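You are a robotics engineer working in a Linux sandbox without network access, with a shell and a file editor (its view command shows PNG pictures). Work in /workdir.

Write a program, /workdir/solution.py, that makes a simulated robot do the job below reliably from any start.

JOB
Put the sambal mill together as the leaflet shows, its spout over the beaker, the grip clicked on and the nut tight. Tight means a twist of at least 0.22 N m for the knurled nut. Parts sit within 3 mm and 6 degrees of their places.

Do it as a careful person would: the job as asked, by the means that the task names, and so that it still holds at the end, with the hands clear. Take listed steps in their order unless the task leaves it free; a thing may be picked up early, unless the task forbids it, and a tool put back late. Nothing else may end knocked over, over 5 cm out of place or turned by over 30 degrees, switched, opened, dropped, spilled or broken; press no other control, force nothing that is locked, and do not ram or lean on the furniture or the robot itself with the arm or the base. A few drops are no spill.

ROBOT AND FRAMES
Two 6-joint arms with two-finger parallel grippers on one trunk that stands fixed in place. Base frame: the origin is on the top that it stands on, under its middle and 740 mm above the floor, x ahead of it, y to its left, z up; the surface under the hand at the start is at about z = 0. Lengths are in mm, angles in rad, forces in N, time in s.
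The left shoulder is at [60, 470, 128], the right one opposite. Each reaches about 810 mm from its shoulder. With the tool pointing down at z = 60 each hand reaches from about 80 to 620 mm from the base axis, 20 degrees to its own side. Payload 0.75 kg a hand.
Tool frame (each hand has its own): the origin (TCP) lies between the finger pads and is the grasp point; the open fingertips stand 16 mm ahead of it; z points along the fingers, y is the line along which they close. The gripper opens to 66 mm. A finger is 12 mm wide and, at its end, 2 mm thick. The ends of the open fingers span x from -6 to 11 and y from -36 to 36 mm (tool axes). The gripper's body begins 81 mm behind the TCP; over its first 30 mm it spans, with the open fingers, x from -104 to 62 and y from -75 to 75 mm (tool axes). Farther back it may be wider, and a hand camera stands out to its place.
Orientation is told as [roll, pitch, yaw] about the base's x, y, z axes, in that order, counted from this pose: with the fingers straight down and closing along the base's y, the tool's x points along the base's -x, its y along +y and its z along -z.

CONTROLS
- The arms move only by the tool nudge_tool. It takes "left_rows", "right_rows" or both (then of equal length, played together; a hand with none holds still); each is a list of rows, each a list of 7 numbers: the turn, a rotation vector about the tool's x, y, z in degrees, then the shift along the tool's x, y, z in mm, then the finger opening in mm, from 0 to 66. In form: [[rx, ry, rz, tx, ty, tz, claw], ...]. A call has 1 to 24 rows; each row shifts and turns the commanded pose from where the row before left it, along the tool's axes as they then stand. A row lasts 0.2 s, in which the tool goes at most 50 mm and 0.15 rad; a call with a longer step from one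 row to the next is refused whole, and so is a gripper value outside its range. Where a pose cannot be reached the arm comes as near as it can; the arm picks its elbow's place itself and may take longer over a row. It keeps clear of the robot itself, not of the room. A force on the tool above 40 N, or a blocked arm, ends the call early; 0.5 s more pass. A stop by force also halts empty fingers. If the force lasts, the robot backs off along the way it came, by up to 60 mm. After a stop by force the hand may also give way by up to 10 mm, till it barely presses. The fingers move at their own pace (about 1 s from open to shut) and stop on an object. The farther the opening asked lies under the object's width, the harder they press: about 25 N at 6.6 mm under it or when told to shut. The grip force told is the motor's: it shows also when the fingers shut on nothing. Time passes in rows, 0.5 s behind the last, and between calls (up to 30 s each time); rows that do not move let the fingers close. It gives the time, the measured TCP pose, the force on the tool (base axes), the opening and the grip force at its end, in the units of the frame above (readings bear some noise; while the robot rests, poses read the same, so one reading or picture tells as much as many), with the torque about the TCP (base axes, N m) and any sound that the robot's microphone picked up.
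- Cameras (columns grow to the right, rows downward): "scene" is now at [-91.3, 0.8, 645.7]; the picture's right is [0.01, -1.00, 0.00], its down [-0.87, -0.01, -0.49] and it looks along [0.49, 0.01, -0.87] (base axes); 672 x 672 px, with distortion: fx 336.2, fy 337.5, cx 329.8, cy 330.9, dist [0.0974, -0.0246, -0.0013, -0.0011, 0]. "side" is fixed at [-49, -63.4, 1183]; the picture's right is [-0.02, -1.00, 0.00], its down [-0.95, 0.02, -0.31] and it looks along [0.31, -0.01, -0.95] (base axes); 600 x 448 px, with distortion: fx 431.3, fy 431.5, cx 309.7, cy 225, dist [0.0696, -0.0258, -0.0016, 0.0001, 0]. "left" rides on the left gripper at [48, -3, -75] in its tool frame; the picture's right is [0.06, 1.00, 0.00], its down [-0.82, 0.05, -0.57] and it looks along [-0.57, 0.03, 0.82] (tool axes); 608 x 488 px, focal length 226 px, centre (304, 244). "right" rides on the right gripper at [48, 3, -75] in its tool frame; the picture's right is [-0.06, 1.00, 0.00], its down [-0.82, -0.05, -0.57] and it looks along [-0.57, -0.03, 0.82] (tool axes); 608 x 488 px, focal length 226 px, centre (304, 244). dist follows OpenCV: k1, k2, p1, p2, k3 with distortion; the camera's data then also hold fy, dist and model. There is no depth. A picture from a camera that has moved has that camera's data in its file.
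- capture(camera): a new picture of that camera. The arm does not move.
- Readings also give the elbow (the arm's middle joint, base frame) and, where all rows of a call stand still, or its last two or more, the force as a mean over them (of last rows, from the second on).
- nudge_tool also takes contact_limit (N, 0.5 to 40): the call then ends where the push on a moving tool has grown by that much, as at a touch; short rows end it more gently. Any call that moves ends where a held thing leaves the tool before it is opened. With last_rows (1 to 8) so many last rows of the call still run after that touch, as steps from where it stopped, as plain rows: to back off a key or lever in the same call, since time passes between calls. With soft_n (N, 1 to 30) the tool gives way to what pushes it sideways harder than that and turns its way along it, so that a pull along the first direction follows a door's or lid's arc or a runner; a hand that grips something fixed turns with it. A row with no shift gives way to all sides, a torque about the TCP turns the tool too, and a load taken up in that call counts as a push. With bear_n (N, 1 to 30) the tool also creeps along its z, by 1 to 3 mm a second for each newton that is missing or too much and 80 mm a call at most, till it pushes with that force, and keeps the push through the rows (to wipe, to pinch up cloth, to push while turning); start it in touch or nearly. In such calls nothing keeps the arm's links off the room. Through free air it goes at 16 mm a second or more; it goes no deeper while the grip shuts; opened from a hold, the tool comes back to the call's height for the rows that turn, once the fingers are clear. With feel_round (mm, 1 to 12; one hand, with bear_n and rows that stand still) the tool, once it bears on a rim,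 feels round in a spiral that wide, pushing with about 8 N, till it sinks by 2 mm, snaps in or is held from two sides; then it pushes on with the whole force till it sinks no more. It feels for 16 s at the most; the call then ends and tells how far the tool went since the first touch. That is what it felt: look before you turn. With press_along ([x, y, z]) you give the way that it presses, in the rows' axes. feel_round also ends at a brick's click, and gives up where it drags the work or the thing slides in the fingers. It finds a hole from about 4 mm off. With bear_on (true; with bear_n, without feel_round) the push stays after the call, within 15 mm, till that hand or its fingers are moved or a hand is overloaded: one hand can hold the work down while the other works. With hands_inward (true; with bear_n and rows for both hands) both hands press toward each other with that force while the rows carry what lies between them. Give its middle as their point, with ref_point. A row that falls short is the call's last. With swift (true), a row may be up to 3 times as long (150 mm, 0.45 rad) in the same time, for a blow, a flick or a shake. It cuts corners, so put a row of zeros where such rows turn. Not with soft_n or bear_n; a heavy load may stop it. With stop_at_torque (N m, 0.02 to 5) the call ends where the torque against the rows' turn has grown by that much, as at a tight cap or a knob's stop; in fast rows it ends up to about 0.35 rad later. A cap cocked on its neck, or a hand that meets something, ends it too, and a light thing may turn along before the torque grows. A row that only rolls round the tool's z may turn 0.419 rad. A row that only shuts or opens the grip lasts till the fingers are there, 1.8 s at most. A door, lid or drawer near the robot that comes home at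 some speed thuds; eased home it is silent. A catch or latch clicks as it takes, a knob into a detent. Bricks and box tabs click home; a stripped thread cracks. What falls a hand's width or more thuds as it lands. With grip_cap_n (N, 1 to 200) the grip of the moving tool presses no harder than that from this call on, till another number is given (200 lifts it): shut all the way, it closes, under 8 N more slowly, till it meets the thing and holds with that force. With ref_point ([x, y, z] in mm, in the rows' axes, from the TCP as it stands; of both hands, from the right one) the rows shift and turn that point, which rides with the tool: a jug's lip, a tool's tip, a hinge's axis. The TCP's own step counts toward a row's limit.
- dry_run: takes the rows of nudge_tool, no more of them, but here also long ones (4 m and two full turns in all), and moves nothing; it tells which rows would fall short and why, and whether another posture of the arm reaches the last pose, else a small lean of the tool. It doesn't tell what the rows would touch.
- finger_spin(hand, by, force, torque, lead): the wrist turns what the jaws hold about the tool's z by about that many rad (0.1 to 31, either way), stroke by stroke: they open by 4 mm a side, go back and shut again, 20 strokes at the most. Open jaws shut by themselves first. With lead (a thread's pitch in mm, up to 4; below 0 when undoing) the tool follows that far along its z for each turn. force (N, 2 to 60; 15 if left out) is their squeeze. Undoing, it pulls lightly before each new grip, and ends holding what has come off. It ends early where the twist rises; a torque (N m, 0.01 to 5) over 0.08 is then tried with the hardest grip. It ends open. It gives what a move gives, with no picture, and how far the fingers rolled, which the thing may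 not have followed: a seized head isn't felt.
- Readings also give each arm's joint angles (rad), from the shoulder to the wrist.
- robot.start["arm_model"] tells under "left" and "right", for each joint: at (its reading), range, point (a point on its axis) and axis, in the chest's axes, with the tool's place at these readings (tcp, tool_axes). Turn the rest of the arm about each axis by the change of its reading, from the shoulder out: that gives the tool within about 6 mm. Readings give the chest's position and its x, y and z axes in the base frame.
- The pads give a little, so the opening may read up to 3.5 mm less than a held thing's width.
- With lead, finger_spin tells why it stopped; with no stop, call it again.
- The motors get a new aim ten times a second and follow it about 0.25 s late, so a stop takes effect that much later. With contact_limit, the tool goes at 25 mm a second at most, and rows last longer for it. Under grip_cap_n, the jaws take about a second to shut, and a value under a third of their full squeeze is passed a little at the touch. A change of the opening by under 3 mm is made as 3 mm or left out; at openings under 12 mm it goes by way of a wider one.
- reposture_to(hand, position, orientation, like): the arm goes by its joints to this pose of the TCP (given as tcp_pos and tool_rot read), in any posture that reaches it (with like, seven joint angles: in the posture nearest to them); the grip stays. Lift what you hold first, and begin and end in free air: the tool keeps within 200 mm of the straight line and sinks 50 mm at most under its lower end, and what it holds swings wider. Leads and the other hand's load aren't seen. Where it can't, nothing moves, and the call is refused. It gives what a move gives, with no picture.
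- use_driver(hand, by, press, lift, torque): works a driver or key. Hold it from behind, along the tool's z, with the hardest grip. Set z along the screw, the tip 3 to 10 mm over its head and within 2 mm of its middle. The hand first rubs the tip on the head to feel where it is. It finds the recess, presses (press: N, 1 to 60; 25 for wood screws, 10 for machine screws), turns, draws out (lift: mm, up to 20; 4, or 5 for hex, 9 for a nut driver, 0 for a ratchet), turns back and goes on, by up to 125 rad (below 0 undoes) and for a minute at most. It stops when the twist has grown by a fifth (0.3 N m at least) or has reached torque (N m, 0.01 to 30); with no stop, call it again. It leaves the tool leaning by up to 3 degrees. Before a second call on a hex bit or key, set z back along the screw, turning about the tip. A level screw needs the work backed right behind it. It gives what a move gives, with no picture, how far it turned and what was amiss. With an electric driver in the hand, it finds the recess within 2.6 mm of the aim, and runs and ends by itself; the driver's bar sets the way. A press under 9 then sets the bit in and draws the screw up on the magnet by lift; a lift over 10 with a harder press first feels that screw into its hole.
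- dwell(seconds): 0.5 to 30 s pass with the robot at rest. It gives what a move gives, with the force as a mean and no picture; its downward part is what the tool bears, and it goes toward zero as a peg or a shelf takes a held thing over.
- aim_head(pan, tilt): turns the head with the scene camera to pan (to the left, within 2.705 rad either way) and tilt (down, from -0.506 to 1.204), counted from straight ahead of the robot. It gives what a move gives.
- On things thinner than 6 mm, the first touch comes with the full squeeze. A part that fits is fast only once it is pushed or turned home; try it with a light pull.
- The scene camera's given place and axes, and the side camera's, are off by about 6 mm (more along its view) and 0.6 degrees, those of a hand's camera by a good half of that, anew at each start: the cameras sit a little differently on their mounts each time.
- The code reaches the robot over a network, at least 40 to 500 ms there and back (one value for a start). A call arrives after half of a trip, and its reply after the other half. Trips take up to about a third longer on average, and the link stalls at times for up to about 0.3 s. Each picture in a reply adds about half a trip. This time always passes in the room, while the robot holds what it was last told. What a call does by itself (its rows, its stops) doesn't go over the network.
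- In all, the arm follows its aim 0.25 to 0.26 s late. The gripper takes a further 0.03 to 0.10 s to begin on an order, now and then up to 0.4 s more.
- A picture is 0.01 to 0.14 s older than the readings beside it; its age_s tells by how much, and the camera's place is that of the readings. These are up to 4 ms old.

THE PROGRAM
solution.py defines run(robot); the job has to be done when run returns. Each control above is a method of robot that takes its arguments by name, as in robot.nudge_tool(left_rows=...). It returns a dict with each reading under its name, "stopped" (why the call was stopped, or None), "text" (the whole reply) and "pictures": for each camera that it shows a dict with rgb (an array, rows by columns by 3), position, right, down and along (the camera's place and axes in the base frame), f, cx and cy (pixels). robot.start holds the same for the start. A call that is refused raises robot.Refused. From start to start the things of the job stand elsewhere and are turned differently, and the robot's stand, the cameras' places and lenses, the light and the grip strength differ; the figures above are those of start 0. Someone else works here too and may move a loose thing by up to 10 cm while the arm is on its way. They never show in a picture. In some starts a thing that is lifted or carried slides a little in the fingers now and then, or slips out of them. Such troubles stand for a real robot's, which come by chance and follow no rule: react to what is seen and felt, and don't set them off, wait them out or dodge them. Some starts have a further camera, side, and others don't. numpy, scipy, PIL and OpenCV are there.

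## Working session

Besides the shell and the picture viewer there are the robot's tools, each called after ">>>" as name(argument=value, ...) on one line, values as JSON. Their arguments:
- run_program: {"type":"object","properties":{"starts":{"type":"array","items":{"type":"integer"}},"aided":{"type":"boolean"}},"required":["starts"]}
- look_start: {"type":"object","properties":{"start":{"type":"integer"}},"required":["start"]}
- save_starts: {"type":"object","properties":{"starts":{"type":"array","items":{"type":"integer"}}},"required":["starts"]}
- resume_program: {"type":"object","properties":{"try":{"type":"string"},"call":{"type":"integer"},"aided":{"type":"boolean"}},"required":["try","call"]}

Start 0 reads:
time_s: 0.0
left_tcp_pos: [271.3, 101.1, 311.1]
left_tool_rot: [0.017, 0.009, -0.003]
left_contact_force: [0.2, -0.1, -0.6]
left_torque: [0.0, 0.0, 0.0]
left_gripper_width: 65.9
left_grip_force: 0.1
left_joint angles: [1.051, 0.328, 0.0, 0.838, 0.0, 1.995, 1.045]
left_elbow: [136.2, 337.0, 393.1]
right_tcp_pos: [309.2, -171.0, 311.3]
right_tool_rot: [-0.014, 0.01, 0.005]
right_contact_force: [-0.5, 0.2, 0.1]
right_torque: [0.0, 0.0, -0.01]
right_gripper_width: 65.9
right_grip_force: 0.1
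right_joint angles: [0.876, 0.168, 0.0, 1.073, 0.0, 1.918, 0.871]
right_elbow: [129.8, -386.2, 414.0]
chest position: [-0.2, -0.1, 128.1]
chest axes: [[1.0, 0.0, 0.0], [0.0, 1.0, 0.0], [0.0, 0.0, 1.0]]
head pan, tilt: [0.01, 1.059]
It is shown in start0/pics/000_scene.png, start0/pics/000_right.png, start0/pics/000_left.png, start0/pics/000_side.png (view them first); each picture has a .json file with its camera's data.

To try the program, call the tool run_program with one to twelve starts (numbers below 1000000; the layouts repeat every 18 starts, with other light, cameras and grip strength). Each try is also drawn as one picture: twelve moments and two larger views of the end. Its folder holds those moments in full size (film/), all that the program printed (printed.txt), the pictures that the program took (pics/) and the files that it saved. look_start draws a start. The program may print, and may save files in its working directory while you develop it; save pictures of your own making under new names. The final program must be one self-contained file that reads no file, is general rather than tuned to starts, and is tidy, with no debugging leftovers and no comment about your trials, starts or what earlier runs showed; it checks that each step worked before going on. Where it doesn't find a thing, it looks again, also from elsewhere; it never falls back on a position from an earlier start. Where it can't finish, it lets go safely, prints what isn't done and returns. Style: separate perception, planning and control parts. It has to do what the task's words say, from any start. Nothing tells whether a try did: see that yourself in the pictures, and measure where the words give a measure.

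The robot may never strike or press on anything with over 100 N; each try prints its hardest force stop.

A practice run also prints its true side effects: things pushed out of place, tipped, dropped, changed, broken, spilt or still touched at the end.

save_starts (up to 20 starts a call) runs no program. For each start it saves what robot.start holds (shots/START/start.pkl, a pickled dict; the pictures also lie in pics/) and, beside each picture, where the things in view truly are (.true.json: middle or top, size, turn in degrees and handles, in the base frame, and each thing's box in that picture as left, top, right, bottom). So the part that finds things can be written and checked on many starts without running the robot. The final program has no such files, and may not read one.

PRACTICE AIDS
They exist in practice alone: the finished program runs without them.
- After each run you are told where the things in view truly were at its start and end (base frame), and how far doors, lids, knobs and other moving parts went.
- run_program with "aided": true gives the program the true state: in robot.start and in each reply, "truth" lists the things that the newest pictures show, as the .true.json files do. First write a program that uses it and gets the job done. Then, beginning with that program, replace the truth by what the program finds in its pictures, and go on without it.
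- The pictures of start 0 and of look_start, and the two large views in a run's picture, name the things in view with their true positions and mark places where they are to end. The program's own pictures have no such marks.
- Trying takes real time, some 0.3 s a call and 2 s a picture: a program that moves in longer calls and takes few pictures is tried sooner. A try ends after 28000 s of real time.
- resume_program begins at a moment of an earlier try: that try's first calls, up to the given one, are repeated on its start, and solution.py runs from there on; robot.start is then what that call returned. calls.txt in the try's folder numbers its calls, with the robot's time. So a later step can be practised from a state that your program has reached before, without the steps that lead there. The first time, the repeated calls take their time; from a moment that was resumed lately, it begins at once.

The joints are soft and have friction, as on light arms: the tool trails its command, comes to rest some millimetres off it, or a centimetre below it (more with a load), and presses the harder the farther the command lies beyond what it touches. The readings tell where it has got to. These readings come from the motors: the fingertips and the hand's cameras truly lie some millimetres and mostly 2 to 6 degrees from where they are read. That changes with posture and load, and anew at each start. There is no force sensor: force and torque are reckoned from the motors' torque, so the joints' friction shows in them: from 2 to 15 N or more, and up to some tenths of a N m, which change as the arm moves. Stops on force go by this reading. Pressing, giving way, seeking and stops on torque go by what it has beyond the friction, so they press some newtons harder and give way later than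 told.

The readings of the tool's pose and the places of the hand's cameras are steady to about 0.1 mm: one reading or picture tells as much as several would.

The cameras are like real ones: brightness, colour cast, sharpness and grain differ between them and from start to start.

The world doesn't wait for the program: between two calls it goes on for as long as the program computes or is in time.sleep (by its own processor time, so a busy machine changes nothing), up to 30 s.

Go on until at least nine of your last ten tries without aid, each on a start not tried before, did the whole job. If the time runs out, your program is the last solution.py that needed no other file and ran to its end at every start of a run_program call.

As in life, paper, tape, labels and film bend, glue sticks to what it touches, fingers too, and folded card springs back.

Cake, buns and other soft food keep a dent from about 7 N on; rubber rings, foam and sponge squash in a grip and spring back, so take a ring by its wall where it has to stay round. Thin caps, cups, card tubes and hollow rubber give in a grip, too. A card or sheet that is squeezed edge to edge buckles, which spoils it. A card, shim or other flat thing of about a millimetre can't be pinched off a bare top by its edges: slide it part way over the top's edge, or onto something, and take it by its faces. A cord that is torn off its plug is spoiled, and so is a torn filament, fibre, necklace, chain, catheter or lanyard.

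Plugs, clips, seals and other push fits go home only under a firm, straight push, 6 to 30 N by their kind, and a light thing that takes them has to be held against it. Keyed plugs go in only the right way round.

```bash
cd /workdir; ls -laR . | head -50; cat start0/pics/*.json; nproc; free -g; python3 -c "import numpy, scipy, cv2, PIL; print(numpy.__version__, scipy.__version__, cv2.__version__, PIL.__version__)"; python3 --version
```

```text
.:
total 16
drwxr-xr-x  4 agent agent 4096 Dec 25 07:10 .
drwxr-xr-x 22 root  root  4096 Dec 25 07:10 ..
drwxr-xr-x  2 agent agent 4096 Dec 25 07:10 pics
drwxr-xr-x  3 agent agent 4096 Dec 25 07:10 start0

./pics:
total 8
drwxr-xr-x 2 agent agent 4096 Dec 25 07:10 .
drwxr-xr-x 4 agent agent 4096 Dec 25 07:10 ..

./start0:
total 12
drwxr-xr-x 3 agent agent 4096 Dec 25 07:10 .
drwxr-xr-x 4 agent agent 4096 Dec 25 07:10 ..
drwxr-xr-x 2 agent agent 4096 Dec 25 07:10 pics

./start0/pics:
total 1864
drwxr-xr-x 2 agent agent   4096 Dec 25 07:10 .
drwxr-xr-x 3 agent agent   4096 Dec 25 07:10 ..
-rw-r--r-- 1 agent agent    194 Jan  1  1970 000_left.json
-rw-r--r-- 1 agent agent 449354 Jan  1  1970 000_left.png
-rw-r--r-- 1 agent agent    197 Jan  1  1970 000_right.json
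-rw-r--r-- 1 agent agent 426271 Jan  1  1970 000_right.png
-rw-r--r-- 1 agent agent    272 Jan  1  1970 000_scene.json
-rw-r--r-- 1 agent agent 644738 Jan  1  1970 000_scene.png
-rw-r--r-- 1 agent agent    274 Jan  1  1970 000_side.json
-rw-r--r-- 1 agent agent 352848 Jan  1  1970 000_side.png
{"position": [224.0, 97.7, 386.4], "right": [-0.0563, 0.9983, 0.0167], "down": [0.8225, 0.0369, 0.5675], "along": [0.5659, 0.0457, -0.8232], "f": 226.1, "cx": 304.0, "cy": 244.0, "age_s": 0.034}{"position": [261.8, -167.8, 386.1], "right": [0.054, 0.9984, -0.0151], "down": [0.8232, -0.0359, 0.5667], "along": [0.5653, -0.0431, -0.8238], "f": 226.1, "cx": 304.0, "cy": 244.0, "age_s": 0.027}{"position": [-91.3, 0.8, 645.7], "right": [0.0113, -0.9999, 0.0], "down": [-0.872, -0.0099, -0.4893], "along": [0.4893, 0.0055, -0.8721], "f": 336.2, "cx": 329.8, "cy": 330.9, "fy": 337.5, "dist": [0.0974, -0.0246, -0.0013, -0.0011, 0], "model": "radial", "age_s": 0.032}{"position": [-49.0, -63.4, 1183.0], "right": [-0.019, -0.9998, 0.0], "down": [-0.952, 0.0181, -0.3055], "along": [0.3054, -0.0058, -0.9522], "f": 431.3, "cx": 309.7, "cy": 225.0, "fy": 431.5, "dist": [0.0696, -0.0258, -0.0016, 0.0001, 0], "model": "radial", "age_s": 0.104}2
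               total        used        free      shared  buff/cache   available
Mem:               3           0           3           0           0           3
Swap:              0           0           0
2.3.5 1.16.1 4.12.0 12.3.0
Python 3.13.15
```

View /workdir/start0/pics/000_scene.png

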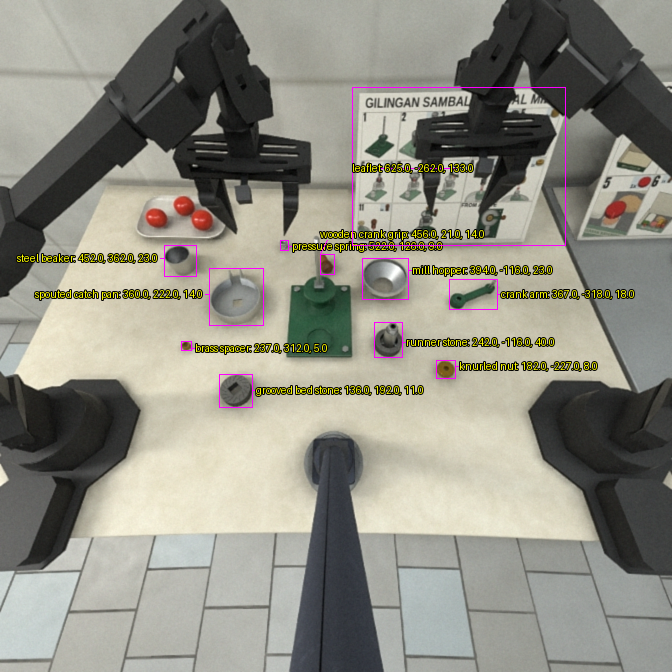

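View /workdir/start0/pics/000_right.png

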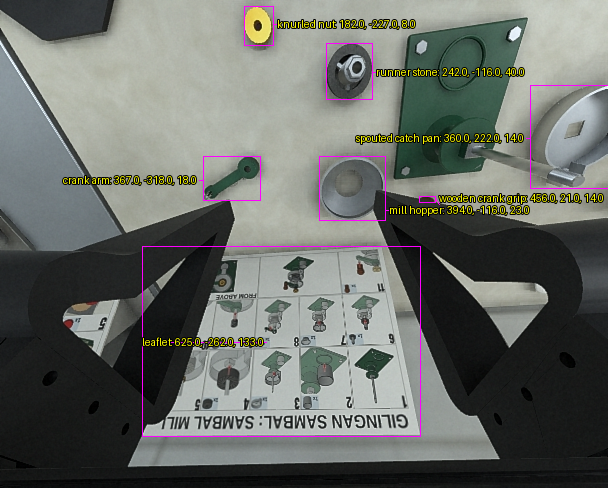

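View /workdir/start0/pics/000_left.png

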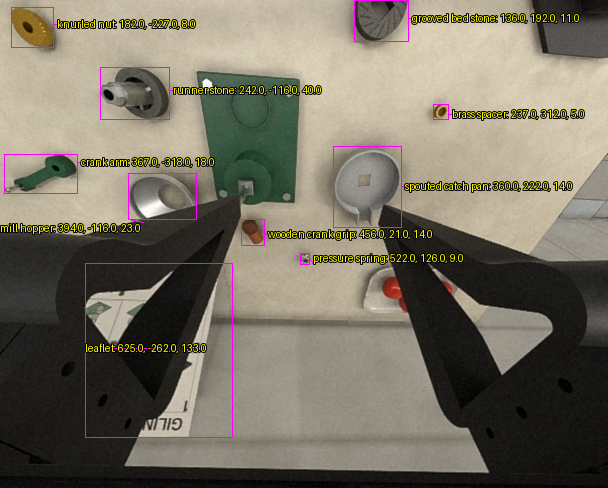

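View /workdir/start0/pics/000_side.png

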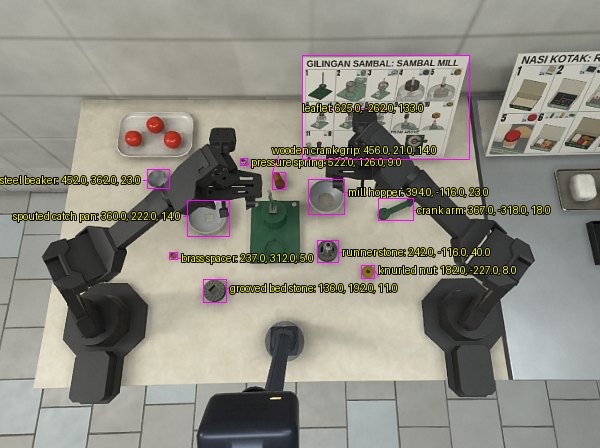

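>>> save_starts(starts=[0,1,2,3,4,5,6,7,8,9,10,11,12,13,14,15,16,17])

```text
shots/0: start.pkl, pics/000_scene.true.json, pics/000_right.true.json, pics/000_left.true.json, pics/000_side.true.json
shots/1: start.pkl, pics/000_scene.true.json, pics/000_right.true.json, pics/000_left.true.json, pics/000_side.true.json
shots/2: start.pkl, pics/000_scene.true.json, pics/000_right.true.json, pics/000_left.true.json, pics/000_side.true.json
shots/3: start.pkl, pics/000_scene.true.json, pics/000_right.true.json, pics/000_left.true.json, pics/000_side.true.json
shots/4: start.pkl, pics/000_scene.true.json, pics/000_right.true.json, pics/000_left.true.json, pics/000_side.true.json
shots/5: start.pkl, pics/000_scene.true.json, pics/000_right.true.json, pics/000_left.true.json, pics/000_side.true.json
shots/6: start.pkl, pics/000_scene.true.json, pics/000_right.true.json, pics/000_left.true.json, pics/000_side.true.json
shots/7: start.pkl, pics/000_scene.true.json, pics/000_right.true.json, pics/000_left.true.json, pics/000_side.true.json
shots/8: start.pkl, pics/000_scene.true.json, pics/000_right.true.json, pics/000_left.true.json, pics/000_side.true.json
shots/9: start.pkl, pics/000_scene.true.json, pics/000_right.true.json, pics/000_left.true.json, pics/000_side.true.json
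shots/10: start.pkl, pics/000_scene.true.json, pics/000_right.true.json, pics/000_left.true.json, pics/000_side.true.json
shots/11: start.pkl, pics/000_scene.true.json, pics/000_right.true.json, pics/000_left.true.json, pics/000_side.true.json
shots/12: start.pkl, pics/000_scene.true.json, pics/000_right.true.json, pics/000_left.true.json, pics/000_side.true.json
shots/13: start.pkl, pics/000_scene.true.json, pics/000_right.true.json, pics/000_left.true.json, pics/000_side.true.json
shots/14: start.pkl, pics/000_scene.true.json, pics/000_right.true.json, pics/000_left.true.json, pics/000_side.true.json
shots/15: start.pkl, pics/000_scene.true.json, pics/000_right.true.json, pics/000_left.true.json, pics/000_side.true.json
shots/16: start.pkl, pics/000_scene.true.json, pics/000_right.true.json, pics/000_left.true.json, pics/000_side.true.json
shots/17: start.pkl, pics/000_scene.true.json, pics/000_right.true.json, pics/000_left.true.json, pics/000_side.true.json
```

```bash
cd /workdir; ls -la shots/0 shots/0/pics; cat shots/0/pics/000_scene.true.json; echo; python3 -c "
import pickle, pprint
d=pickle.load(open('shots/0/start.pkl','rb'))
for k,v in d.items():
    if k=='pictures':
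        for c,p in v.items(): print(c,{kk:(vv if kk!='rgb' else vv.shape) for kk,vv in p.items()})
    else:
        print(k, end=': '); pprint.pprint(v, width=200)
"
```

```text
shots/0:
total 3868
drwxr-xr-x  3 agent agent    4096 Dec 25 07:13 .
drwxr-xr-x 20 agent agent    4096 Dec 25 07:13 ..
drwxr-xr-x  2 agent agent    4096 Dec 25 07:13 pics
-rw-r--r--  1 agent agent 3946688 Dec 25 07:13 start.pkl

shots/0/pics:
total 1904
drwxr-xr-x 2 agent agent   4096 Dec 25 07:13 .
drwxr-xr-x 3 agent agent   4096 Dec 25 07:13 ..
-rw-r--r-- 1 agent agent    194 Jan  1  1970 000_left.json
-rw-r--r-- 1 agent agent 464034 Jan  1  1970 000_left.png
-rw-r--r-- 1 agent agent   1838 Jan  1  1970 000_left.true.json
-rw-r--r-- 1 agent agent    197 Jan  1  1970 000_right.json
-rw-r--r-- 1 agent agent 430784 Jan  1  1970 000_right.png
-rw-r--r-- 1 agent agent   1758 Jan  1  1970 000_right.true.json
-rw-r--r-- 1 agent agent    272 Jan  1  1970 000_scene.json
-rw-r--r-- 1 agent agent 657363 Jan  1  1970 000_scene.png
-rw-r--r-- 1 agent agent   1879 Jan  1  1970 000_scene.true.json
-rw-r--r-- 1 agent agent    274 Jan  1  1970 000_side.json
-rw-r--r-- 1 agent agent 346803 Jan  1  1970 000_side.png
-rw-r--r-- 1 agent agent   1879 Jan  1  1970 000_side.true.json
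{"time_s": 0.0, "things": [{"name": "steel beaker", "centre": [452.0, 362.0, 23.0], "size": [56.0, 56.0, 45.0], "yaw": 81.0, "tilt": 0, "foot_top_z": [0.0, 45.0], "box": [164, 245, 196, 276]}, {"name": "spouted catch pan", "centre": [360.0, 222.0, 14.0], "size": [110.0, 135.0, 28.0], "yaw": 98.0, "tilt": 0, "foot_top_z": [0.0, 28.0], "box": [209, 268, 263, 325]}, {"name": "grooved bed stone", "centre": [136.0, 192.0, 11.0], "size": [58.0, 58.0, 22.0], "yaw": 44.0, "tilt": 0, "foot_top_z": [0.0, 22.0], "box": [219, 374, 252, 407]}, {"name": "brass spacer", "centre": [237.0, 312.0, 5.0], "size": [18.0, 18.0, 10.0], "yaw": 137.0, "tilt": 0, "foot_top_z": [0.0, 10.0], "box": [181, 341, 191, 350]}, {"name": "runner stone", "centre": [242.0, -116.0, 40.0], "size": [58.0, 58.0, 80.0], "yaw": -6.0, "tilt": 0, "foot_top_z": [0.0, 80.0], "box": [374, 322, 402, 357]}, {"name": "mill hopper", "centre": [394.0, -116.0, 23.0], "size": [102.0, 102.0, 46.0], "yaw": 91.0, "tilt": 0, "foot_top_z": [0.0, 46.0], "box": [362, 258, 408, 299]}, {"name": "crank arm", "centre": [367.0, -318.0, 18.0], "size": [113.0, 34.0, 35.0], "yaw": -66.0, "tilt": 0, "foot_top_z": [0.0, 35.0], "box": [449, 279, 497, 309]}, {"name": "pressure spring", "centre": [522.0, 126.0, 9.0], "size": [19.0, 19.0, 18.0], "yaw": -74.0, "tilt": 0, "foot_top_z": [0.0, 18.0], "box": [280, 240, 288, 250]}, {"name": "knurled nut", "centre": [182.0, -227.0, 8.0], "size": [34.0, 34.0, 15.0], "yaw": -113.0, "tilt": 0, "foot_top_z": [0.0, 15.0], "box": [436, 360, 455, 378]}, {"name": "wooden crank grip", "centre": [456.0, 21.0, 14.0], "size": [30.0, 30.0, 48.0], "yaw": 23.0, "tilt": 84, "foot_top_z": [-3.0, 32.0], "box": [320, 254, 334, 274]}, {"name": "leaflet", "centre": [625.0, -262.0, 133.0], "size": [420.0, 193.0, 265.0], "yaw":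 -91.0, "tilt": 0, "foot_top_z": [0.0, 265.0], "box": [352, 87, 565, 245]}]}
stopped: None
text: ('time_s: 0.0\n'
 'left_tcp_pos: [271.3, 101.1, 311.1]\n'
 'left_tool_rot: [0.017, 0.009, -0.003]\n'
 'left_contact_force: [0.2, -0.1, -0.6]\n'
 'left_torque: [0.0, 0.0, 0.0]\n'
 'left_gripper_width: 65.9\n'
 'left_grip_force: 0.1\n'
 'left_joint angles: [1.051, 0.328, 0.0, 0.838, 0.0, 1.995, 1.045]\n'
 'left_elbow: [136.2, 337.0, 393.1]\n'
 'right_tcp_pos: [309.2, -171.0, 311.3]\n'
 'right_tool_rot: [-0.014, 0.01, 0.005]\n'
 'right_contact_force: [-0.5, 0.2, 0.1]\n'
 'right_torque: [0.0, 0.0, -0.01]\n'
 'right_gripper_width: 65.9\n'
 'right_grip_force: 0.1\n'
 'right_joint angles: [0.876, 0.168, 0.0, 1.073, 0.0, 1.918, 0.871]\n'
 'right_elbow: [129.8, -386.2, 414.0]\n'
 'chest position: [-0.2, -0.1, 128.1]\n'
 'chest axes: [[1.0, 0.0, 0.0], [0.0, 1.0, 0.0], [0.0, 0.0, 1.0]]\n'
 'head pan, tilt: [0.01, 1.059]')
time_s: 0.0
left_tcp_pos: [271.3, 101.1, 311.1]
left_tool_rot: [0.017, 0.009, -0.003]
left_contact_force: [0.2, -0.1, -0.6]
left_torque: [0.0, 0.0, 0.0]
left_gripper_width: 65.9
left_grip_force: 0.1
left_joint angles: [1.051, 0.328, 0.0, 0.838, 0.0, 1.995, 1.045]
left_elbow: [136.2, 337.0, 393.1]
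right_tcp_pos: [309.2, -171.0, 311.3]
right_tool_rot: [-0.014, 0.01, 0.005]
right_contact_force: [-0.5, 0.2, 0.1]
right_torque: [0.0, 0.0, -0.01]
right_gripper_width: 65.9
right_grip_force: 0.1
right_joint angles: [0.876, 0.168, 0.0, 1.073, 0.0, 1.918, 0.871]
right_elbow: [129.8, -386.2, 414.0]
chest position: [-0.2, -0.1, 128.1]
chest axes: [[1.0, 0.0, 0.0], [0.0, 1.0, 0.0], [0.0, 0.0, 1.0]]
head pan, tilt: [0.01, 1.059]
scene {'position': array([-91.3,   0.8, 645.7]), 'right': array([ 0.0113, -0.9999,  0.    ]), 'down': array([-0.872 , -0.0099, -0.4893]), 'along': array([ 0.4893,  0.0055, -0.8721]), 'f': 336.2, 'cx': 329.8, 'cy': 330.9, 'fy': 337.5, 'dist': array([ 0.0974, -0.0246, -0.0013, -0.0011,  0.    ]), 'model': 'radial', 'age_s': 0.032, 'rgb': (672, 672, 3)}
right {'position': array([ 261.8, -167.8,  386.1]), 'right': array([ 0.054 ,  0.9984, -0.0151]), 'down': array([ 0.8232, -0.0359,  0.5667]), 'along': array([ 0.5653, -0.0431, -0.8238]), 'f': 226.1, 'cx': 304.0, 'cy': 244.0, 'age_s': 0.027, 'rgb': (488, 608, 3)}
left {'position': array([224. ,  97.7, 386.4]), 'right': array([-0.0563,  0.9983,  0.0167]), 'down': array([0.8225, 0.0369, 0.5675]), 'along': array([ 0.5659,  0.0457, -0.8232]), 'f': 226.1, 'cx': 304.0, 'cy': 244.0, 'age_s': 0.034, 'rgb': (488, 608, 3)}
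side {'position': array([ -49. ,  -63.4, 1183. ]), 'right': array([-0.019 , -0.9998,  0.    ]), 'down': array([-0.952 ,  0.0181, -0.3055]), 'along': array([ 0.3054, -0.0058, -0.9522]), 'f': 431.3, 'cx': 309.7, 'cy': 225.0, 'fy': 431.5, 'dist': array([ 0.0696, -0.0258, -0.0016,  0.0001,  0.    ]), 'model': 'radial', 'age_s': 0.104, 'rgb': (448, 600, 3)}
arm_model: {'left': {'at': [1.05051, 0.32847, 0.0, 0.83811, 0.00035, 1.99509, 1.04563],
          'axis': [[0.0, 0.0, -1.0], [0.8677, 0.4971, 0.0], [0.0, 0.0, 0.0], [0.8677, 0.4971, 0.0], [-0.4571, 0.7977, -0.3933], [0.8678, 0.497, -0.0004], [0.0103, -0.0172, 0.9998]],
          'point': [[60.0, 470.0, -48.0], [60.0, 470.0, 0.0], [60.0, 470.0, 0.0], [136.1, 337.1, 264.8], [227.5, 177.6, 343.5], [273.3, 97.8, 382.8], [272.2, 99.6, 278.1]],
          'range': [[-3.05433, 3.05433], [-1.81514, 1.22173], [0.0, 0.0], [0.03491, 3.10669], [-3.05433, 3.05433], [-1.8326, 2.19911], [-3.05433, 3.05433]],
          'slides': [False, False, False, False, False, False, False],
          'tcp': [271.3, 101.2, 183.1],
          'tool_axes': [[-0.9999, 0.0042, 0.0096], [0.0043, 0.9998, 0.0171], [-0.0095, 0.0172, -0.9998]]},
 'right': {'at': [0.87598, 0.16755, 0.0, 1.0732, 0.00017, 1.91881, 0.8704],
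           'axis': [[0.0, 0.0, 1.0], [-0.7682, 0.6402, 0.0], [0.0, 0.0, 0.0], [-0.7682, 0.6402, 0.0], [0.6057, 0.7267, 0.3241], [-0.7682, 0.6402, 0.0001], [-0.0116, -0.0138, -0.9998]],
           'point': [[60.0, -470.0, -48.0], [60.0, -470.0, 0.0], [60.0, -470.0, 0.0], [129.6, -386.4, 285.9], [250.8, -241.1, 350.7], [311.3, -168.4, 383.1], [310.1, -169.9, 278.4]],
           'range': [[-3.05433, 3.05433], [-1.81514, 1.22173], [0.0, 0.0], [0.03491, 3.10669], [-3.05433, 3.05433], [-1.8326, 2.19911], [-3.05433, 3.05433]],
           'slides': [False, False, False, False, False, False, False],
           'tcp': [309.1, -171.2, 183.4],
           'tool_axes': [[-0.9999, -0.0048, 0.0109], [-0.0049, 0.9999, -0.0137], [-0.0108, -0.0138, -0.9998]]}}
```

```bash
cd /workdir; mkdir -p v; python3 -c "
from PIL import Image
import json
ims=[Image.open(f'shots/{i}/pics/000_scene.png').crop((60,60,620,480)) for i in range(18)]
for k in range(2):
    W=Image.new('RGB',(560*3,420*3))
    for j in range(9): W.paste(ims[k*9+j],((j%3)*560,(j//3)*420))
    W.save(f'v/scenes{k}.png')
for i in range(18):
    t=json.load(open(f'shots/{i}/pics/000_scene.true.json'))
    print(i)
    for th in t['things']: print('   ',th['name'],th['centre'],th['size'],th['yaw'],th['tilt'],th['foot_top_z'])
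"
```

```text
0
    steel beaker [452.0, 362.0, 23.0] [56.0, 56.0, 45.0] 81.0 0 [0.0, 45.0]
    spouted catch pan [360.0, 222.0, 14.0] [110.0, 135.0, 28.0] 98.0 0 [0.0, 28.0]
    grooved bed stone [136.0, 192.0, 11.0] [58.0, 58.0, 22.0] 44.0 0 [0.0, 22.0]
    brass spacer [237.0, 312.0, 5.0] [18.0, 18.0, 10.0] 137.0 0 [0.0, 10.0]
    runner stone [242.0, -116.0, 40.0] [58.0, 58.0, 80.0] -6.0 0 [0.0, 80.0]
    mill hopper [394.0, -116.0, 23.0] [102.0, 102.0, 46.0] 91.0 0 [0.0, 46.0]
    crank arm [367.0, -318.0, 18.0] [113.0, 34.0, 35.0] -66.0 0 [0.0, 35.0]
    pressure spring [522.0, 126.0, 9.0] [19.0, 19.0, 18.0] -74.0 0 [0.0, 18.0]
    knurled nut [182.0, -227.0, 8.0] [34.0, 34.0, 15.0] -113.0 0 [0.0, 15.0]
    wooden crank grip [456.0, 21.0, 14.0] [30.0, 30.0, 48.0] 23.0 84 [-3.0, 32.0]
    leaflet [625.0, -262.0, 133.0] [420.0, 193.0, 265.0] -91.0 0 [0.0, 265.0]
1
    steel beaker [305.0, 412.0, 23.0] [56.0, 56.0, 45.0] 167.0 0 [0.0, 45.0]
    spouted catch pan [415.0, 110.0, 14.0] [110.0, 135.0, 28.0] 44.0 0 [0.0, 28.0]
    grooved bed stone [108.0, 255.0, 11.0] [58.0, 58.0, 22.0] -142.0 0 [0.0, 22.0]
    brass spacer [255.0, 196.0, 5.0] [18.0, 18.0, 10.0] -107.0 0 [0.0, 10.0]
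    runner stone [240.0, -268.0, 40.0] [58.0, 58.0, 80.0] -62.0 0 [0.0, 80.0]
    mill hopper [374.0, -276.0, 23.0] [102.0, 102.0, 46.0] -96.0 0 [0.0, 46.0]
    crank arm [258.0, -380.0, 18.0] [113.0, 34.0, 35.0] -122.0 0 [0.0, 35.0]
    pressure spring [276.0, -141.0, 9.0] [19.0, 19.0, 18.0] -43.0 0 [0.0, 18.0]
    knurled nut [423.0, -21.0, 8.0] [34.0, 34.0, 15.0] 50.0 0 [0.0, 15.0]
    wooden crank grip [350.0, -142.0, 14.0] [30.0, 30.0, 48.0] -76.0 84 [-3.0, 32.0]
    leaflet [577.0, -265.0, 133.0] [420.0, 193.0, 265.0] -90.0 0 [0.0, 265.0]
    tomato [536.0, 285.0, 25.0] [52.0, 50.0, 43.0] -10.0 0 [4.0, 47.0]
2
    steel beaker [267.0, 117.0, 23.0] [56.0, 56.0, 45.0] 132.0 0 [0.0, 45.0]
    spouted catch pan [324.0, 273.0, 14.0] [110.0, 135.0, 28.0] -83.0 0 [0.0, 28.0]
    grooved bed stone [402.0, -26.0, 11.0] [58.0, 58.0, 22.0] 4.0 0 [0.0, 22.0]
    brass spacer [446.0, 51.0, 5.0] [18.0, 18.0, 10.0] -89.0 0 [0.0, 10.0]
    runner stone [279.0, -333.0, 40.0] [58.0, 58.0, 80.0] 122.0 0 [0.0, 80.0]
    mill hopper [360.0, -187.0, 23.0] [102.0, 102.0, 46.0] -64.0 0 [0.0, 46.0]
    crank arm [63.0, -309.0, 18.0] [113.0, 34.0, 35.0] 33.0 0 [0.0, 35.0]
    pressure spring [76.0, 253.0, 9.0] [19.0, 19.0, 18.0] 52.0 0 [0.0, 18.0]
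    knurled nut [64.0, -83.0, 8.0] [34.0, 34.0, 15.0] -87.0 0 [0.0, 15.0]
    wooden crank grip [187.0, -304.0, 14.0] [30.0, 30.0, 48.0] 156.0 84 [-3.0, 32.0]
    leaflet [564.0, -247.0, 133.0] [420.0, 193.0, 265.0] -88.0 0 [0.0, 265.0]
    tomato [541.0, 400.0, 24.0] [48.0, 46.0, 40.0] -90.0 0 [4.0, 44.0]
    tomato [536.0, 285.0, 25.0] [52.0, 50.0, 43.0] -10.0 0 [4.0, 47.0]
    enamel plate [561.0, 340.0, 8.0] [220.0, 150.0, 16.0] -90.0 0 [0.0, 16.0]
    tomato [586.0, 340.0, 25.0] [50.0, 48.0, 41.0] -50.0 0 [4.0, 45.0]
3
    steel beaker [301.0, 360.0, 23.0] [56.0, 56.0, 45.0] 48.0 0 [0.0, 45.0]
    spouted catch pan [536.0, 218.0, 14.0] [110.0, 135.0, 28.0] 89.0 0 [0.0, 28.0]
    grooved bed stone [213.0, 186.0, 11.0] [58.0, 58.0, 22.0] -82.0 0 [0.0, 22.0]
    brass spacer [392.0, 317.0, 5.0] [18.0, 18.0, 10.0] 153.0 0 [0.0, 10.0]
    runner stone [479.0, 80.0, 40.0] [58.0, 58.0, 80.0] -8.0 0 [0.0, 80.0]
    mill hopper [454.0, -117.0, 23.0] [102.0, 102.0, 46.0] 7.0 0 [0.0, 46.0]
    crank arm [262.0, -317.0, 18.0] [113.0, 34.0, 35.0] 17.0 0 [0.0, 35.0]
    pressure spring [186.0, 304.0, 9.0] [19.0, 19.0, 18.0] -41.0 0 [0.0, 18.0]
    knurled nut [234.0, -209.0, 8.0] [34.0, 34.0, 15.0] 40.0 0 [0.0, 15.0]
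    wooden crank grip [163.0, 39.0, 14.0] [30.0, 30.0, 48.0] 76.0 84 [-3.0, 32.0]
4
    steel beaker [75.0, 138.0, 23.0] [56.0, 56.0, 45.0] -2.0 0 [0.0, 45.0]
    spouted catch pan [326.0, 154.0, 14.0] [110.0, 135.0, 28.0] -92.0 0 [0.0, 28.0]
    grooved bed stone [36.0, 225.0, 11.0] [58.0, 58.0, 22.0] -76.0 0 [0.0, 22.0]
    brass spacer [36.0, 301.0, 5.0] [18.0, 18.0, 10.0] -81.0 0 [0.0, 10.0]
    runner stone [247.0, -7.0, 40.0] [58.0, 58.0, 80.0] 119.0 0 [0.0, 80.0]
    mill hopper [220.0, -123.0, 23.0] [102.0, 102.0, 46.0] 177.0 0 [0.0, 46.0]
    crank arm [104.0, -107.0, 18.0] [113.0, 34.0, 35.0] -120.0 0 [0.0, 35.0]
    pressure spring [145.0, 237.0, 9.0] [19.0, 19.0, 18.0] -82.0 0 [0.0, 18.0]
    knurled nut [205.0, -408.0, 8.0] [34.0, 34.0, 15.0] -39.0 0 [0.0, 15.0]
    wooden crank grip [-100.0, -205.0, 14.0] [30.0, 30.0, 48.0] 77.0 84 [-3.0, 32.0]
    leaflet [411.0, -148.0, 133.0] [420.0, 193.0, 265.0] -91.0 0 [0.0, 265.0]
    tomato [391.0, 450.0, 24.0] [48.0, 46.0, 40.0] -90.0 0 [4.0, 44.0]
    tomato [436.0, 390.0, 25.0] [50.0, 48.0, 41.0] -50.0 0 [4.0, 45.0]
    tomato [386.0, 335.0, 25.0] [52.0, 50.0, 43.0] -10.0 0 [4.0, 47.0]
    enamel plate [411.0, 390.0, 8.0] [220.0, 150.0, 16.0] -90.0 0 [0.0, 16.0]
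5
    steel beaker [320.0, 423.0, 23.0] [56.0, 56.0, 45.0] -179.0 0 [0.0, 45.0]
    spouted catch pan [402.0, 174.0, 14.0] [110.0, 135.0, 28.0] -126.0 0 [0.0, 28.0]
    grooved bed stone [180.0, 363.0, 11.0] [58.0, 58.0, 22.0] 73.0 0 [0.0, 22.0]
    brass spacer [82.0, 115.0, 5.0] [18.0, 18.0, 10.0] 81.0 0 [0.0, 10.0]
    runner stone [166.0, -150.0, 40.0] [58.0, 58.0, 80.0] 83.0 0 [0.0, 80.0]
    mill hopper [289.0, -212.0, 23.0] [102.0, 102.0, 46.0] 156.0 0 [0.0, 46.0]
    crank arm [58.0, -284.0, 18.0] [113.0, 34.0, 35.0] -153.0 0 [0.0, 35.0]
    pressure spring [48.0, 65.0, 9.0] [19.0, 19.0, 18.0] -97.0 0 [0.0, 18.0]
    knurled nut [406.0, -202.0, 8.0] [34.0, 34.0, 15.0] -60.0 0 [0.0, 15.0]
    wooden crank grip [171.0, -277.0, 14.0] [30.0, 30.0, 48.0] 44.0 84 [-3.0, 32.0]
    tomato [536.0, 335.0, 25.0] [52.0, 50.0, 43.0] -10.0 0 [4.0, 47.0]
    leaflet [572.0, -252.0, 133.0] [420.0, 193.0, 265.0] -89.0 0 [0.0, 265.0]
6
    steel beaker [144.0, 241.0, 23.0] [56.0, 56.0, 45.0] -92.0 0 [0.0, 45.0]
    spouted catch pan [426.0, 147.0, 14.0] [110.0, 135.0, 28.0] 47.0 0 [0.0, 28.0]
    grooved bed stone [277.0, 263.0, 11.0] [58.0, 58.0, 22.0] 93.0 0 [0.0, 22.0]
    brass spacer [375.0, 301.0, 5.0] [18.0, 18.0, 10.0] 9.0 0 [0.0, 10.0]
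    runner stone [216.0, -354.0, 40.0] [58.0, 58.0, 80.0] -74.0 0 [0.0, 80.0]
    mill hopper [356.0, -158.0, 23.0] [102.0, 102.0, 46.0] 172.0 0 [0.0, 46.0]
    crank arm [124.0, -158.0, 18.0] [113.0, 34.0, 35.0] 149.0 0 [0.0, 35.0]
    pressure spring [489.0, 324.0, 9.0] [19.0, 19.0, 18.0] 15.0 0 [0.0, 18.0]
    knurled nut [230.0, -233.0, 8.0] [34.0, 34.0, 15.0] -58.0 0 [0.0, 15.0]
    wooden crank grip [460.0, -259.0, 14.0] [30.0, 30.0, 48.0] 33.0 84 [-3.0, 32.0]
    leaflet [611.0, -268.0, 133.0] [420.0, 193.0, 265.0] -89.0 0 [0.0, 265.0]
    tomato [591.0, 450.0, 24.0] [48.0, 46.0, 40.0] -90.0 0 [4.0, 44.0]
    tomato [586.0, 335.0, 25.0] [52.0, 50.0, 43.0] -10.0 0 [4.0, 47.0]
7
    steel beaker [151.0, 129.0, 23.0] [56.0, 56.0, 45.0] -70.0 0 [0.0, 45.0]
    spouted catch pan [464.0, 26.0, 14.0] [110.0, 135.0, 28.0] 6.0 0 [0.0, 28.0]
    grooved bed stone [54.0, 100.0, 11.0] [58.0, 58.0, 22.0] -170.0 0 [0.0, 22.0]
    brass spacer [470.0, 198.0, 5.0] [18.0, 18.0, 10.0] 71.0 0 [0.0, 10.0]
    runner stone [91.0, -145.0, 40.0] [58.0, 58.0, 80.0] -87.0 0 [0.0, 80.0]
    mill hopper [307.0, -233.0, 23.0] [102.0, 102.0, 46.0] -136.0 0 [0.0, 46.0]
    crank arm [61.0, -303.0, 18.0] [113.0, 34.0, 35.0] 67.0 0 [0.0, 35.0]
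    pressure spring [357.0, 100.0, 9.0] [19.0, 19.0, 18.0] -119.0 0 [0.0, 18.0]
    knurled nut [406.0, -356.0, 8.0] [34.0, 34.0, 15.0] -43.0 0 [0.0, 15.0]
    wooden crank grip [245.0, -114.0, 14.0] [30.0, 30.0, 48.0] -96.0 84 [-9.0, 38.0]
    leaflet [559.0, -291.0, 133.0] [420.0, 193.0, 265.0] -89.0 0 [0.0, 265.0]
    tomato [541.0, 400.0, 24.0] [48.0, 46.0, 40.0] -90.0 0 [4.0, 44.0]
    tomato [536.0, 285.0, 25.0] [52.0, 50.0, 43.0] -10.0 0 [4.0, 47.0]
    enamel plate [561.0, 340.0, 8.0] [220.0, 150.0, 16.0] -90.0 0 [0.0, 16.0]
    tomato [586.0, 340.0, 25.0] [50.0, 48.0, 41.0] -50.0 0 [4.0, 45.0]
8
    steel beaker [484.0, 325.0, 23.0] [56.0, 56.0, 45.0] 108.0 0 [0.0, 45.0]
    spouted catch pan [458.0, 160.0, 14.0] [110.0, 135.0, 28.0] -176.0 0 [0.0, 28.0]
    grooved bed stone [174.0, 8.0, 11.0] [58.0, 58.0, 22.0] -31.0 0 [0.0, 22.0]
    brass spacer [293.0, 266.0, 5.0] [18.0, 18.0, 10.0] -154.0 0 [0.0, 10.0]
    runner stone [324.0, -197.0, 40.0] [58.0, 58.0, 80.0] 12.0 0 [0.0, 80.0]
    mill hopper [454.0, -195.0, 23.0] [102.0, 102.0, 46.0] -166.0 0 [0.0, 46.0]
    crank arm [188.0, -252.0, 18.0] [113.0, 34.0, 35.0] 42.0 0 [0.0, 35.0]
    pressure spring [528.0, 30.0, 9.0] [19.0, 19.0, 18.0] -143.0 0 [0.0, 18.0]
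    knurled nut [378.0, -338.0, 8.0] [34.0, 34.0, 15.0] 25.0 0 [0.0, 15.0]
    wooden crank grip [498.0, -76.0, 14.0] [30.0, 30.0, 48.0] -12.0 84 [-3.0, 32.0]
    leaflet [668.0, -251.0, 133.0] [420.0, 193.0, 265.0] -87.0 0 [0.0, 265.0]
9
    steel beaker [315.0, 434.0, 23.0] [56.0, 56.0, 45.0] 64.0 0 [0.0, 45.0]
    spouted catch pan [173.0, 160.0, 14.0] [110.0, 135.0, 28.0] -68.0 0 [0.0, 28.0]
    grooved bed stone [197.0, -147.0, 11.0] [58.0, 58.0, 22.0] 32.0 0 [0.0, 22.0]
    brass spacer [353.0, 233.0, 5.0] [18.0, 18.0, 10.0] -155.0 0 [0.0, 10.0]
    runner stone [79.0, -101.0, 40.0] [58.0, 58.0, 80.0] -98.0 0 [0.0, 80.0]
    mill hopper [373.0, 73.0, 23.0] [102.0, 102.0, 46.0] 87.0 0 [0.0, 46.0]
    crank arm [61.0, -235.0, 18.0] [113.0, 34.0, 35.0] -99.0 0 [0.0, 35.0]
    pressure spring [3.0, 201.0, 9.0] [19.0, 19.0, 18.0] 177.0 0 [0.0, 18.0]
    knurled nut [227.0, -280.0, 8.0] [34.0, 34.0, 15.0] -174.0 0 [0.0, 15.0]
    wooden crank grip [121.0, -331.0, 14.0] [30.0, 30.0, 48.0] 19.0 84 [-3.0, 32.0]
    leaflet [389.0, -306.0, 133.0] [420.0, 193.0, 265.0] -92.0 0 [0.0, 265.0]
    tomato [441.0, 450.0, 24.0] [48.0, 46.0, 40.0] -90.0 0 [4.0, 44.0]
    tomato [436.0, 335.0, 25.0] [52.0, 50.0, 43.0] -10.0 0 [4.0, 47.0]
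    tomato [486.0, 390.0, 25.0] [50.0, 48.0, 41.0] -50.0 0 [4.0, 45.0]
    enamel plate [461.0, 390.0, 8.0] [220.0, 150.0, 16.0] -90.0 0 [0.0, 16.0]
10
    steel beaker [342.0, 240.0, 23.0] [56.0, 56.0, 45.0] -105.0 0 [0.0, 45.0]
    spouted catch pan [247.0, 416.0, 14.0] [110.0, 135.0, 28.0] -126.0 0 [0.0, 28.0]
    grooved bed stone [393.0, 417.0, 11.0] [58.0, 58.0, 22.0] -162.0 0 [0.0, 22.0]
    brass spacer [432.0, 207.0, 5.0] [18.0, 18.0, 10.0] 32.0 0 [0.0, 10.0]
    runner stone [394.0, -318.0, 40.0] [58.0, 58.0, 80.0] 102.0 0 [0.0, 80.0]
    mill hopper [543.0, 132.0, 23.0] [102.0, 102.0, 46.0] 37.0 0 [0.0, 46.0]
    crank arm [167.0, -44.0, 18.0] [113.0, 34.0, 35.0] -36.0 0 [0.0, 35.0]
    pressure spring [265.0, 190.0, 9.0] [19.0, 19.0, 18.0] -19.0 0 [0.0, 18.0]
    knurled nut [298.0, -232.0, 8.0] [34.0, 34.0, 15.0] -104.0 0 [0.0, 15.0]
    wooden crank grip [429.0, -95.0, 14.0] [30.0, 30.0, 48.0] 55.0 84 [-3.0, 32.0]
    leaflet [598.0, -226.0, 133.0] [420.0, 193.0, 265.0] -99.0 0 [0.0, 265.0]
11
    steel beaker [351.0, 320.0, 23.0] [56.0, 56.0, 45.0] 72.0 0 [0.0, 45.0]
    spouted catch pan [341.0, 161.0, 14.0] [110.0, 135.0, 28.0] 180.0 0 [0.0, 28.0]
    grooved bed stone [183.0, 244.0, 11.0] [58.0, 58.0, 22.0] 26.0 0 [0.0, 22.0]
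    brass spacer [447.0, 262.0, 5.0] [18.0, 18.0, 10.0] 19.0 0 [0.0, 10.0]
    runner stone [387.0, -183.0, 40.0] [58.0, 58.0, 80.0] -20.0 0 [0.0, 80.0]
    mill hopper [481.0, 1.0, 23.0] [102.0, 102.0, 46.0] -85.0 0 [0.0, 46.0]
    crank arm [313.0, -416.0, 18.0] [113.0, 34.0, 35.0] 38.0 0 [0.0, 35.0]
    pressure spring [457.0, 93.0, 9.0] [19.0, 19.0, 18.0] 62.0 0 [0.0, 18.0]
    knurled nut [171.0, -184.0, 8.0] [34.0, 34.0, 15.0] 92.0 0 [0.0, 15.0]
    wooden crank grip [277.0, -141.0, 14.0] [30.0, 30.0, 48.0] -22.0 84 [-3.0, 32.0]
    leaflet [661.0, -281.0, 133.0] [420.0, 193.0, 265.0] -91.0 0 [0.0, 265.0]
12
    steel beaker [44.0, 127.0, 23.0] [56.0, 56.0, 45.0] 116.0 0 [0.0, 45.0]
    spouted catch pan [295.0, 233.0, 14.0] [110.0, 135.0, 28.0] 75.0 0 [0.0, 28.0]
    grooved bed stone [166.0, 284.0, 11.0] [58.0, 58.0, 22.0] -87.0 0 [0.0, 22.0]
    brass spacer [72.0, 276.0, 5.0] [18.0, 18.0, 10.0] 107.0 0 [0.0, 10.0]
    runner stone [333.0, -97.0, 40.0] [58.0, 58.0, 80.0] -174.0 0 [0.0, 80.0]
    mill hopper [40.0, -221.0, 23.0] [102.0, 102.0, 46.0] 170.0 0 [0.0, 46.0]
    crank arm [185.0, -113.0, 18.0] [113.0, 34.0, 35.0] -63.0 0 [0.0, 35.0]
    pressure spring [304.0, 348.0, 9.0] [19.0, 19.0, 18.0] -15.0 0 [0.0, 18.0]
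    knurled nut [259.0, -242.0, 8.0] [34.0, 34.0, 15.0] -63.0 0 [0.0, 15.0]
    wooden crank grip [312.0, -394.0, 14.0] [30.0, 30.0, 48.0] -159.0 84 [-3.0, 32.0]
    leaflet [518.0, -216.0, 133.0] [420.0, 193.0, 265.0] -90.0 0 [0.0, 265.0]
    tomato [486.0, 335.0, 25.0] [52.0, 50.0, 43.0] -10.0 0 [4.0, 47.0]
13
    steel beaker [263.0, 370.0, 23.0] [56.0, 56.0, 45.0] 49.0 0 [0.0, 45.0]
    spouted catch pan [376.0, 153.0, 14.0] [110.0, 135.0, 28.0] -25.0 0 [0.0, 28.0]
    grooved bed stone [198.0, 222.0, 11.0] [58.0, 58.0, 22.0] 103.0 0 [0.0, 22.0]
    brass spacer [505.0, 228.0, 5.0] [18.0, 18.0, 10.0] 74.0 0 [0.0, 10.0]
    runner stone [388.0, -400.0, 40.0] [58.0, 58.0, 80.0] 112.0 0 [0.0, 80.0]
    mill hopper [434.0, -187.0, 23.0] [102.0, 102.0, 46.0] 8.0 0 [0.0, 46.0]
    crank arm [201.0, -177.0, 18.0] [113.0, 34.0, 35.0] -173.0 0 [0.0, 35.0]
    pressure spring [85.0, 25.0, 9.0] [19.0, 19.0, 18.0] 46.0 0 [0.0, 18.0]
    knurled nut [421.0, -302.0, 8.0] [34.0, 34.0, 15.0] 118.0 0 [0.0, 15.0]
    wooden crank grip [295.0, -390.0, 14.0] [30.0, 30.0, 48.0] 91.0 84 [-3.0, 32.0]
    leaflet [625.0, -270.0, 133.0] [420.0, 193.0, 265.0] -90.0 0 [0.0, 265.0]
14
    steel beaker [181.0, 379.0, 23.0] [56.0, 56.0, 45.0] 124.0 0 [0.0, 45.0]
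    spouted catch pan [363.0, 485.0, 14.0] [110.0, 135.0, 28.0] 101.0 0 [0.0, 28.0]
    grooved bed stone [326.0, 364.0, 11.0] [58.0, 58.0, 22.0] 95.0 0 [0.0, 22.0]
    brass spacer [141.0, 122.0, 5.0] [18.0, 18.0, 10.0] 143.0 0 [0.0, 10.0]
    runner stone [111.0, -84.0, 40.0] [58.0, 58.0, 80.0] -19.0 0 [0.0, 80.0]
    mill hopper [336.0, -231.0, 23.0] [102.0, 102.0, 46.0] 132.0 0 [0.0, 46.0]
    crank arm [170.0, -199.0, 18.0] [113.0, 34.0, 35.0] -169.0 0 [0.0, 35.0]
    pressure spring [257.0, 422.0, 9.0] [19.0, 19.0, 18.0] -4.0 0 [0.0, 18.0]
    knurled nut [338.0, -41.0, 8.0] [34.0, 34.0, 15.0] -20.0 0 [0.0, 15.0]
    wooden crank grip [140.0, 45.0, 14.0] [30.0, 30.0, 48.0] 76.0 84 [-3.0, 32.0]
    tomato [536.0, 385.0, 25.0] [52.0, 50.0, 43.0] -10.0 0 [4.0, 47.0]
    enamel plate [561.0, 440.0, 8.0] [220.0, 150.0, 16.0] -90.0 0 [0.0, 16.0]
    tomato [541.0, 500.0, 24.0] [48.0, 46.0, 40.0] -90.0 0 [4.0, 44.0]
    tomato [586.0, 440.0, 25.0] [50.0, 48.0, 41.0] -50.0 0 [4.0, 45.0]
    paper rice parcel [366.0, -795.0, 24.0] [54.0, 75.0, 40.0] -90.0 0 [4.0, 44.0]
15
    steel beaker [213.0, 297.0, 23.0] [56.0, 56.0, 45.0] 93.0 0 [0.0, 45.0]
    spouted catch pan [376.0, 305.0, 14.0] [110.0, 135.0, 28.0] 79.0 0 [0.0, 28.0]
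    grooved bed stone [368.0, 439.0, 11.0] [58.0, 58.0, 22.0] 34.0 0 [0.0, 22.0]
    brass spacer [151.0, 217.0, 5.0] [18.0, 18.0, 10.0] -87.0 0 [0.0, 10.0]
    runner stone [49.0, 119.0, 40.0] [58.0, 58.0, 80.0] 174.0 0 [0.0, 80.0]
    mill hopper [283.0, -72.0, 23.0] [102.0, 102.0, 46.0] 34.0 0 [0.0, 46.0]
    crank arm [67.0, -182.0, 18.0] [113.0, 34.0, 35.0] -147.0 0 [0.0, 35.0]
    pressure spring [127.0, 355.0, 9.0] [19.0, 19.0, 18.0] 104.0 0 [0.0, 18.0]
    knurled nut [394.0, 93.0, 8.0] [34.0, 34.0, 15.0] 57.0 0 [0.0, 15.0]
    wooden crank grip [343.0, -186.0, 14.0] [30.0, 30.0, 48.0] -146.0 84 [-3.0, 32.0]
    tomato [536.0, 385.0, 25.0] [52.0, 50.0, 43.0] -10.0 0 [4.0, 47.0]
    leaflet [536.0, -195.0, 133.0] [420.0, 193.0, 265.0] -96.0 0 [0.0, 265.0]
    tomato [541.0, 500.0, 24.0] [48.0, 46.0, 40.0] -90.0 0 [4.0, 44.0]
    paper rice parcel [366.0, -795.0, 24.0] [54.0, 75.0, 40.0] -90.0 0 [4.0, 44.0]
16
    steel beaker [313.0, 346.0, 23.0] [56.0, 56.0, 45.0] 110.0 0 [0.0, 45.0]
    spouted catch pan [331.0, 191.0, 14.0] [110.0, 135.0, 28.0] -3.0 0 [0.0, 28.0]
    grooved bed stone [193.0, 171.0, 11.0] [58.0, 58.0, 22.0] -168.0 0 [0.0, 22.0]
    brass spacer [134.0, 317.0, 5.0] [18.0, 18.0, 10.0] 114.0 0 [0.0, 10.0]
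    runner stone [338.0, -15.0, 40.0] [58.0, 58.0, 80.0] 70.0 0 [0.0, 80.0]
    mill hopper [123.0, -148.0, 23.0] [102.0, 102.0, 46.0] -22.0 0 [0.0, 46.0]
    crank arm [104.0, -285.0, 18.0] [113.0, 34.0, 35.0] 131.0 0 [0.0, 35.0]
    pressure spring [8.0, 255.0, 9.0] [19.0, 19.0, 18.0] 173.0 0 [0.0, 18.0]
    knurled nut [216.0, -291.0, 8.0] [34.0, 34.0, 15.0] -64.0 0 [0.0, 15.0]
    wooden crank grip [358.0, -191.0, 14.0] [30.0, 30.0, 48.0] 6.0 84 [-3.0, 32.0]
    leaflet [513.0, -188.0, 133.0] [420.0, 193.0, 265.0] -86.0 0 [0.0, 265.0]
    tomato [486.0, 335.0, 25.0] [52.0, 50.0, 43.0] -10.0 0 [4.0, 47.0]
17
    steel beaker [250.0, 200.0, 23.0] [56.0, 56.0, 45.0] 152.0 0 [0.0, 45.0]
    spouted catch pan [399.0, 185.0, 14.0] [110.0, 135.0, 28.0] 81.0 0 [0.0, 28.0]
    grooved bed stone [115.0, 243.0, 11.0] [58.0, 58.0, 22.0] -127.0 0 [0.0, 22.0]
    brass spacer [330.0, 336.0, 5.0] [18.0, 18.0, 10.0] -161.0 0 [0.0, 10.0]
    runner stone [142.0, -167.0, 40.0] [58.0, 58.0, 80.0] 40.0 0 [0.0, 80.0]
    mill hopper [538.0, 20.0, 23.0] [102.0, 102.0, 46.0] 23.0 0 [0.0, 46.0]
    crank arm [150.0, -341.0, 18.0] [113.0, 34.0, 35.0] 119.0 0 [0.0, 35.0]
    pressure spring [277.0, 88.0, 9.0] [19.0, 19.0, 18.0] 61.0 0 [0.0, 18.0]
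    knurled nut [367.0, -174.0, 8.0] [34.0, 34.0, 15.0] 61.0 0 [0.0, 15.0]
    wooden crank grip [450.0, -233.0, 14.0] [30.0, 30.0, 48.0] 69.0 84 [-3.0, 32.0]
    leaflet [616.0, -287.0, 133.0] [420.0, 193.0, 265.0] -97.0 0 [0.0, 265.0]
```

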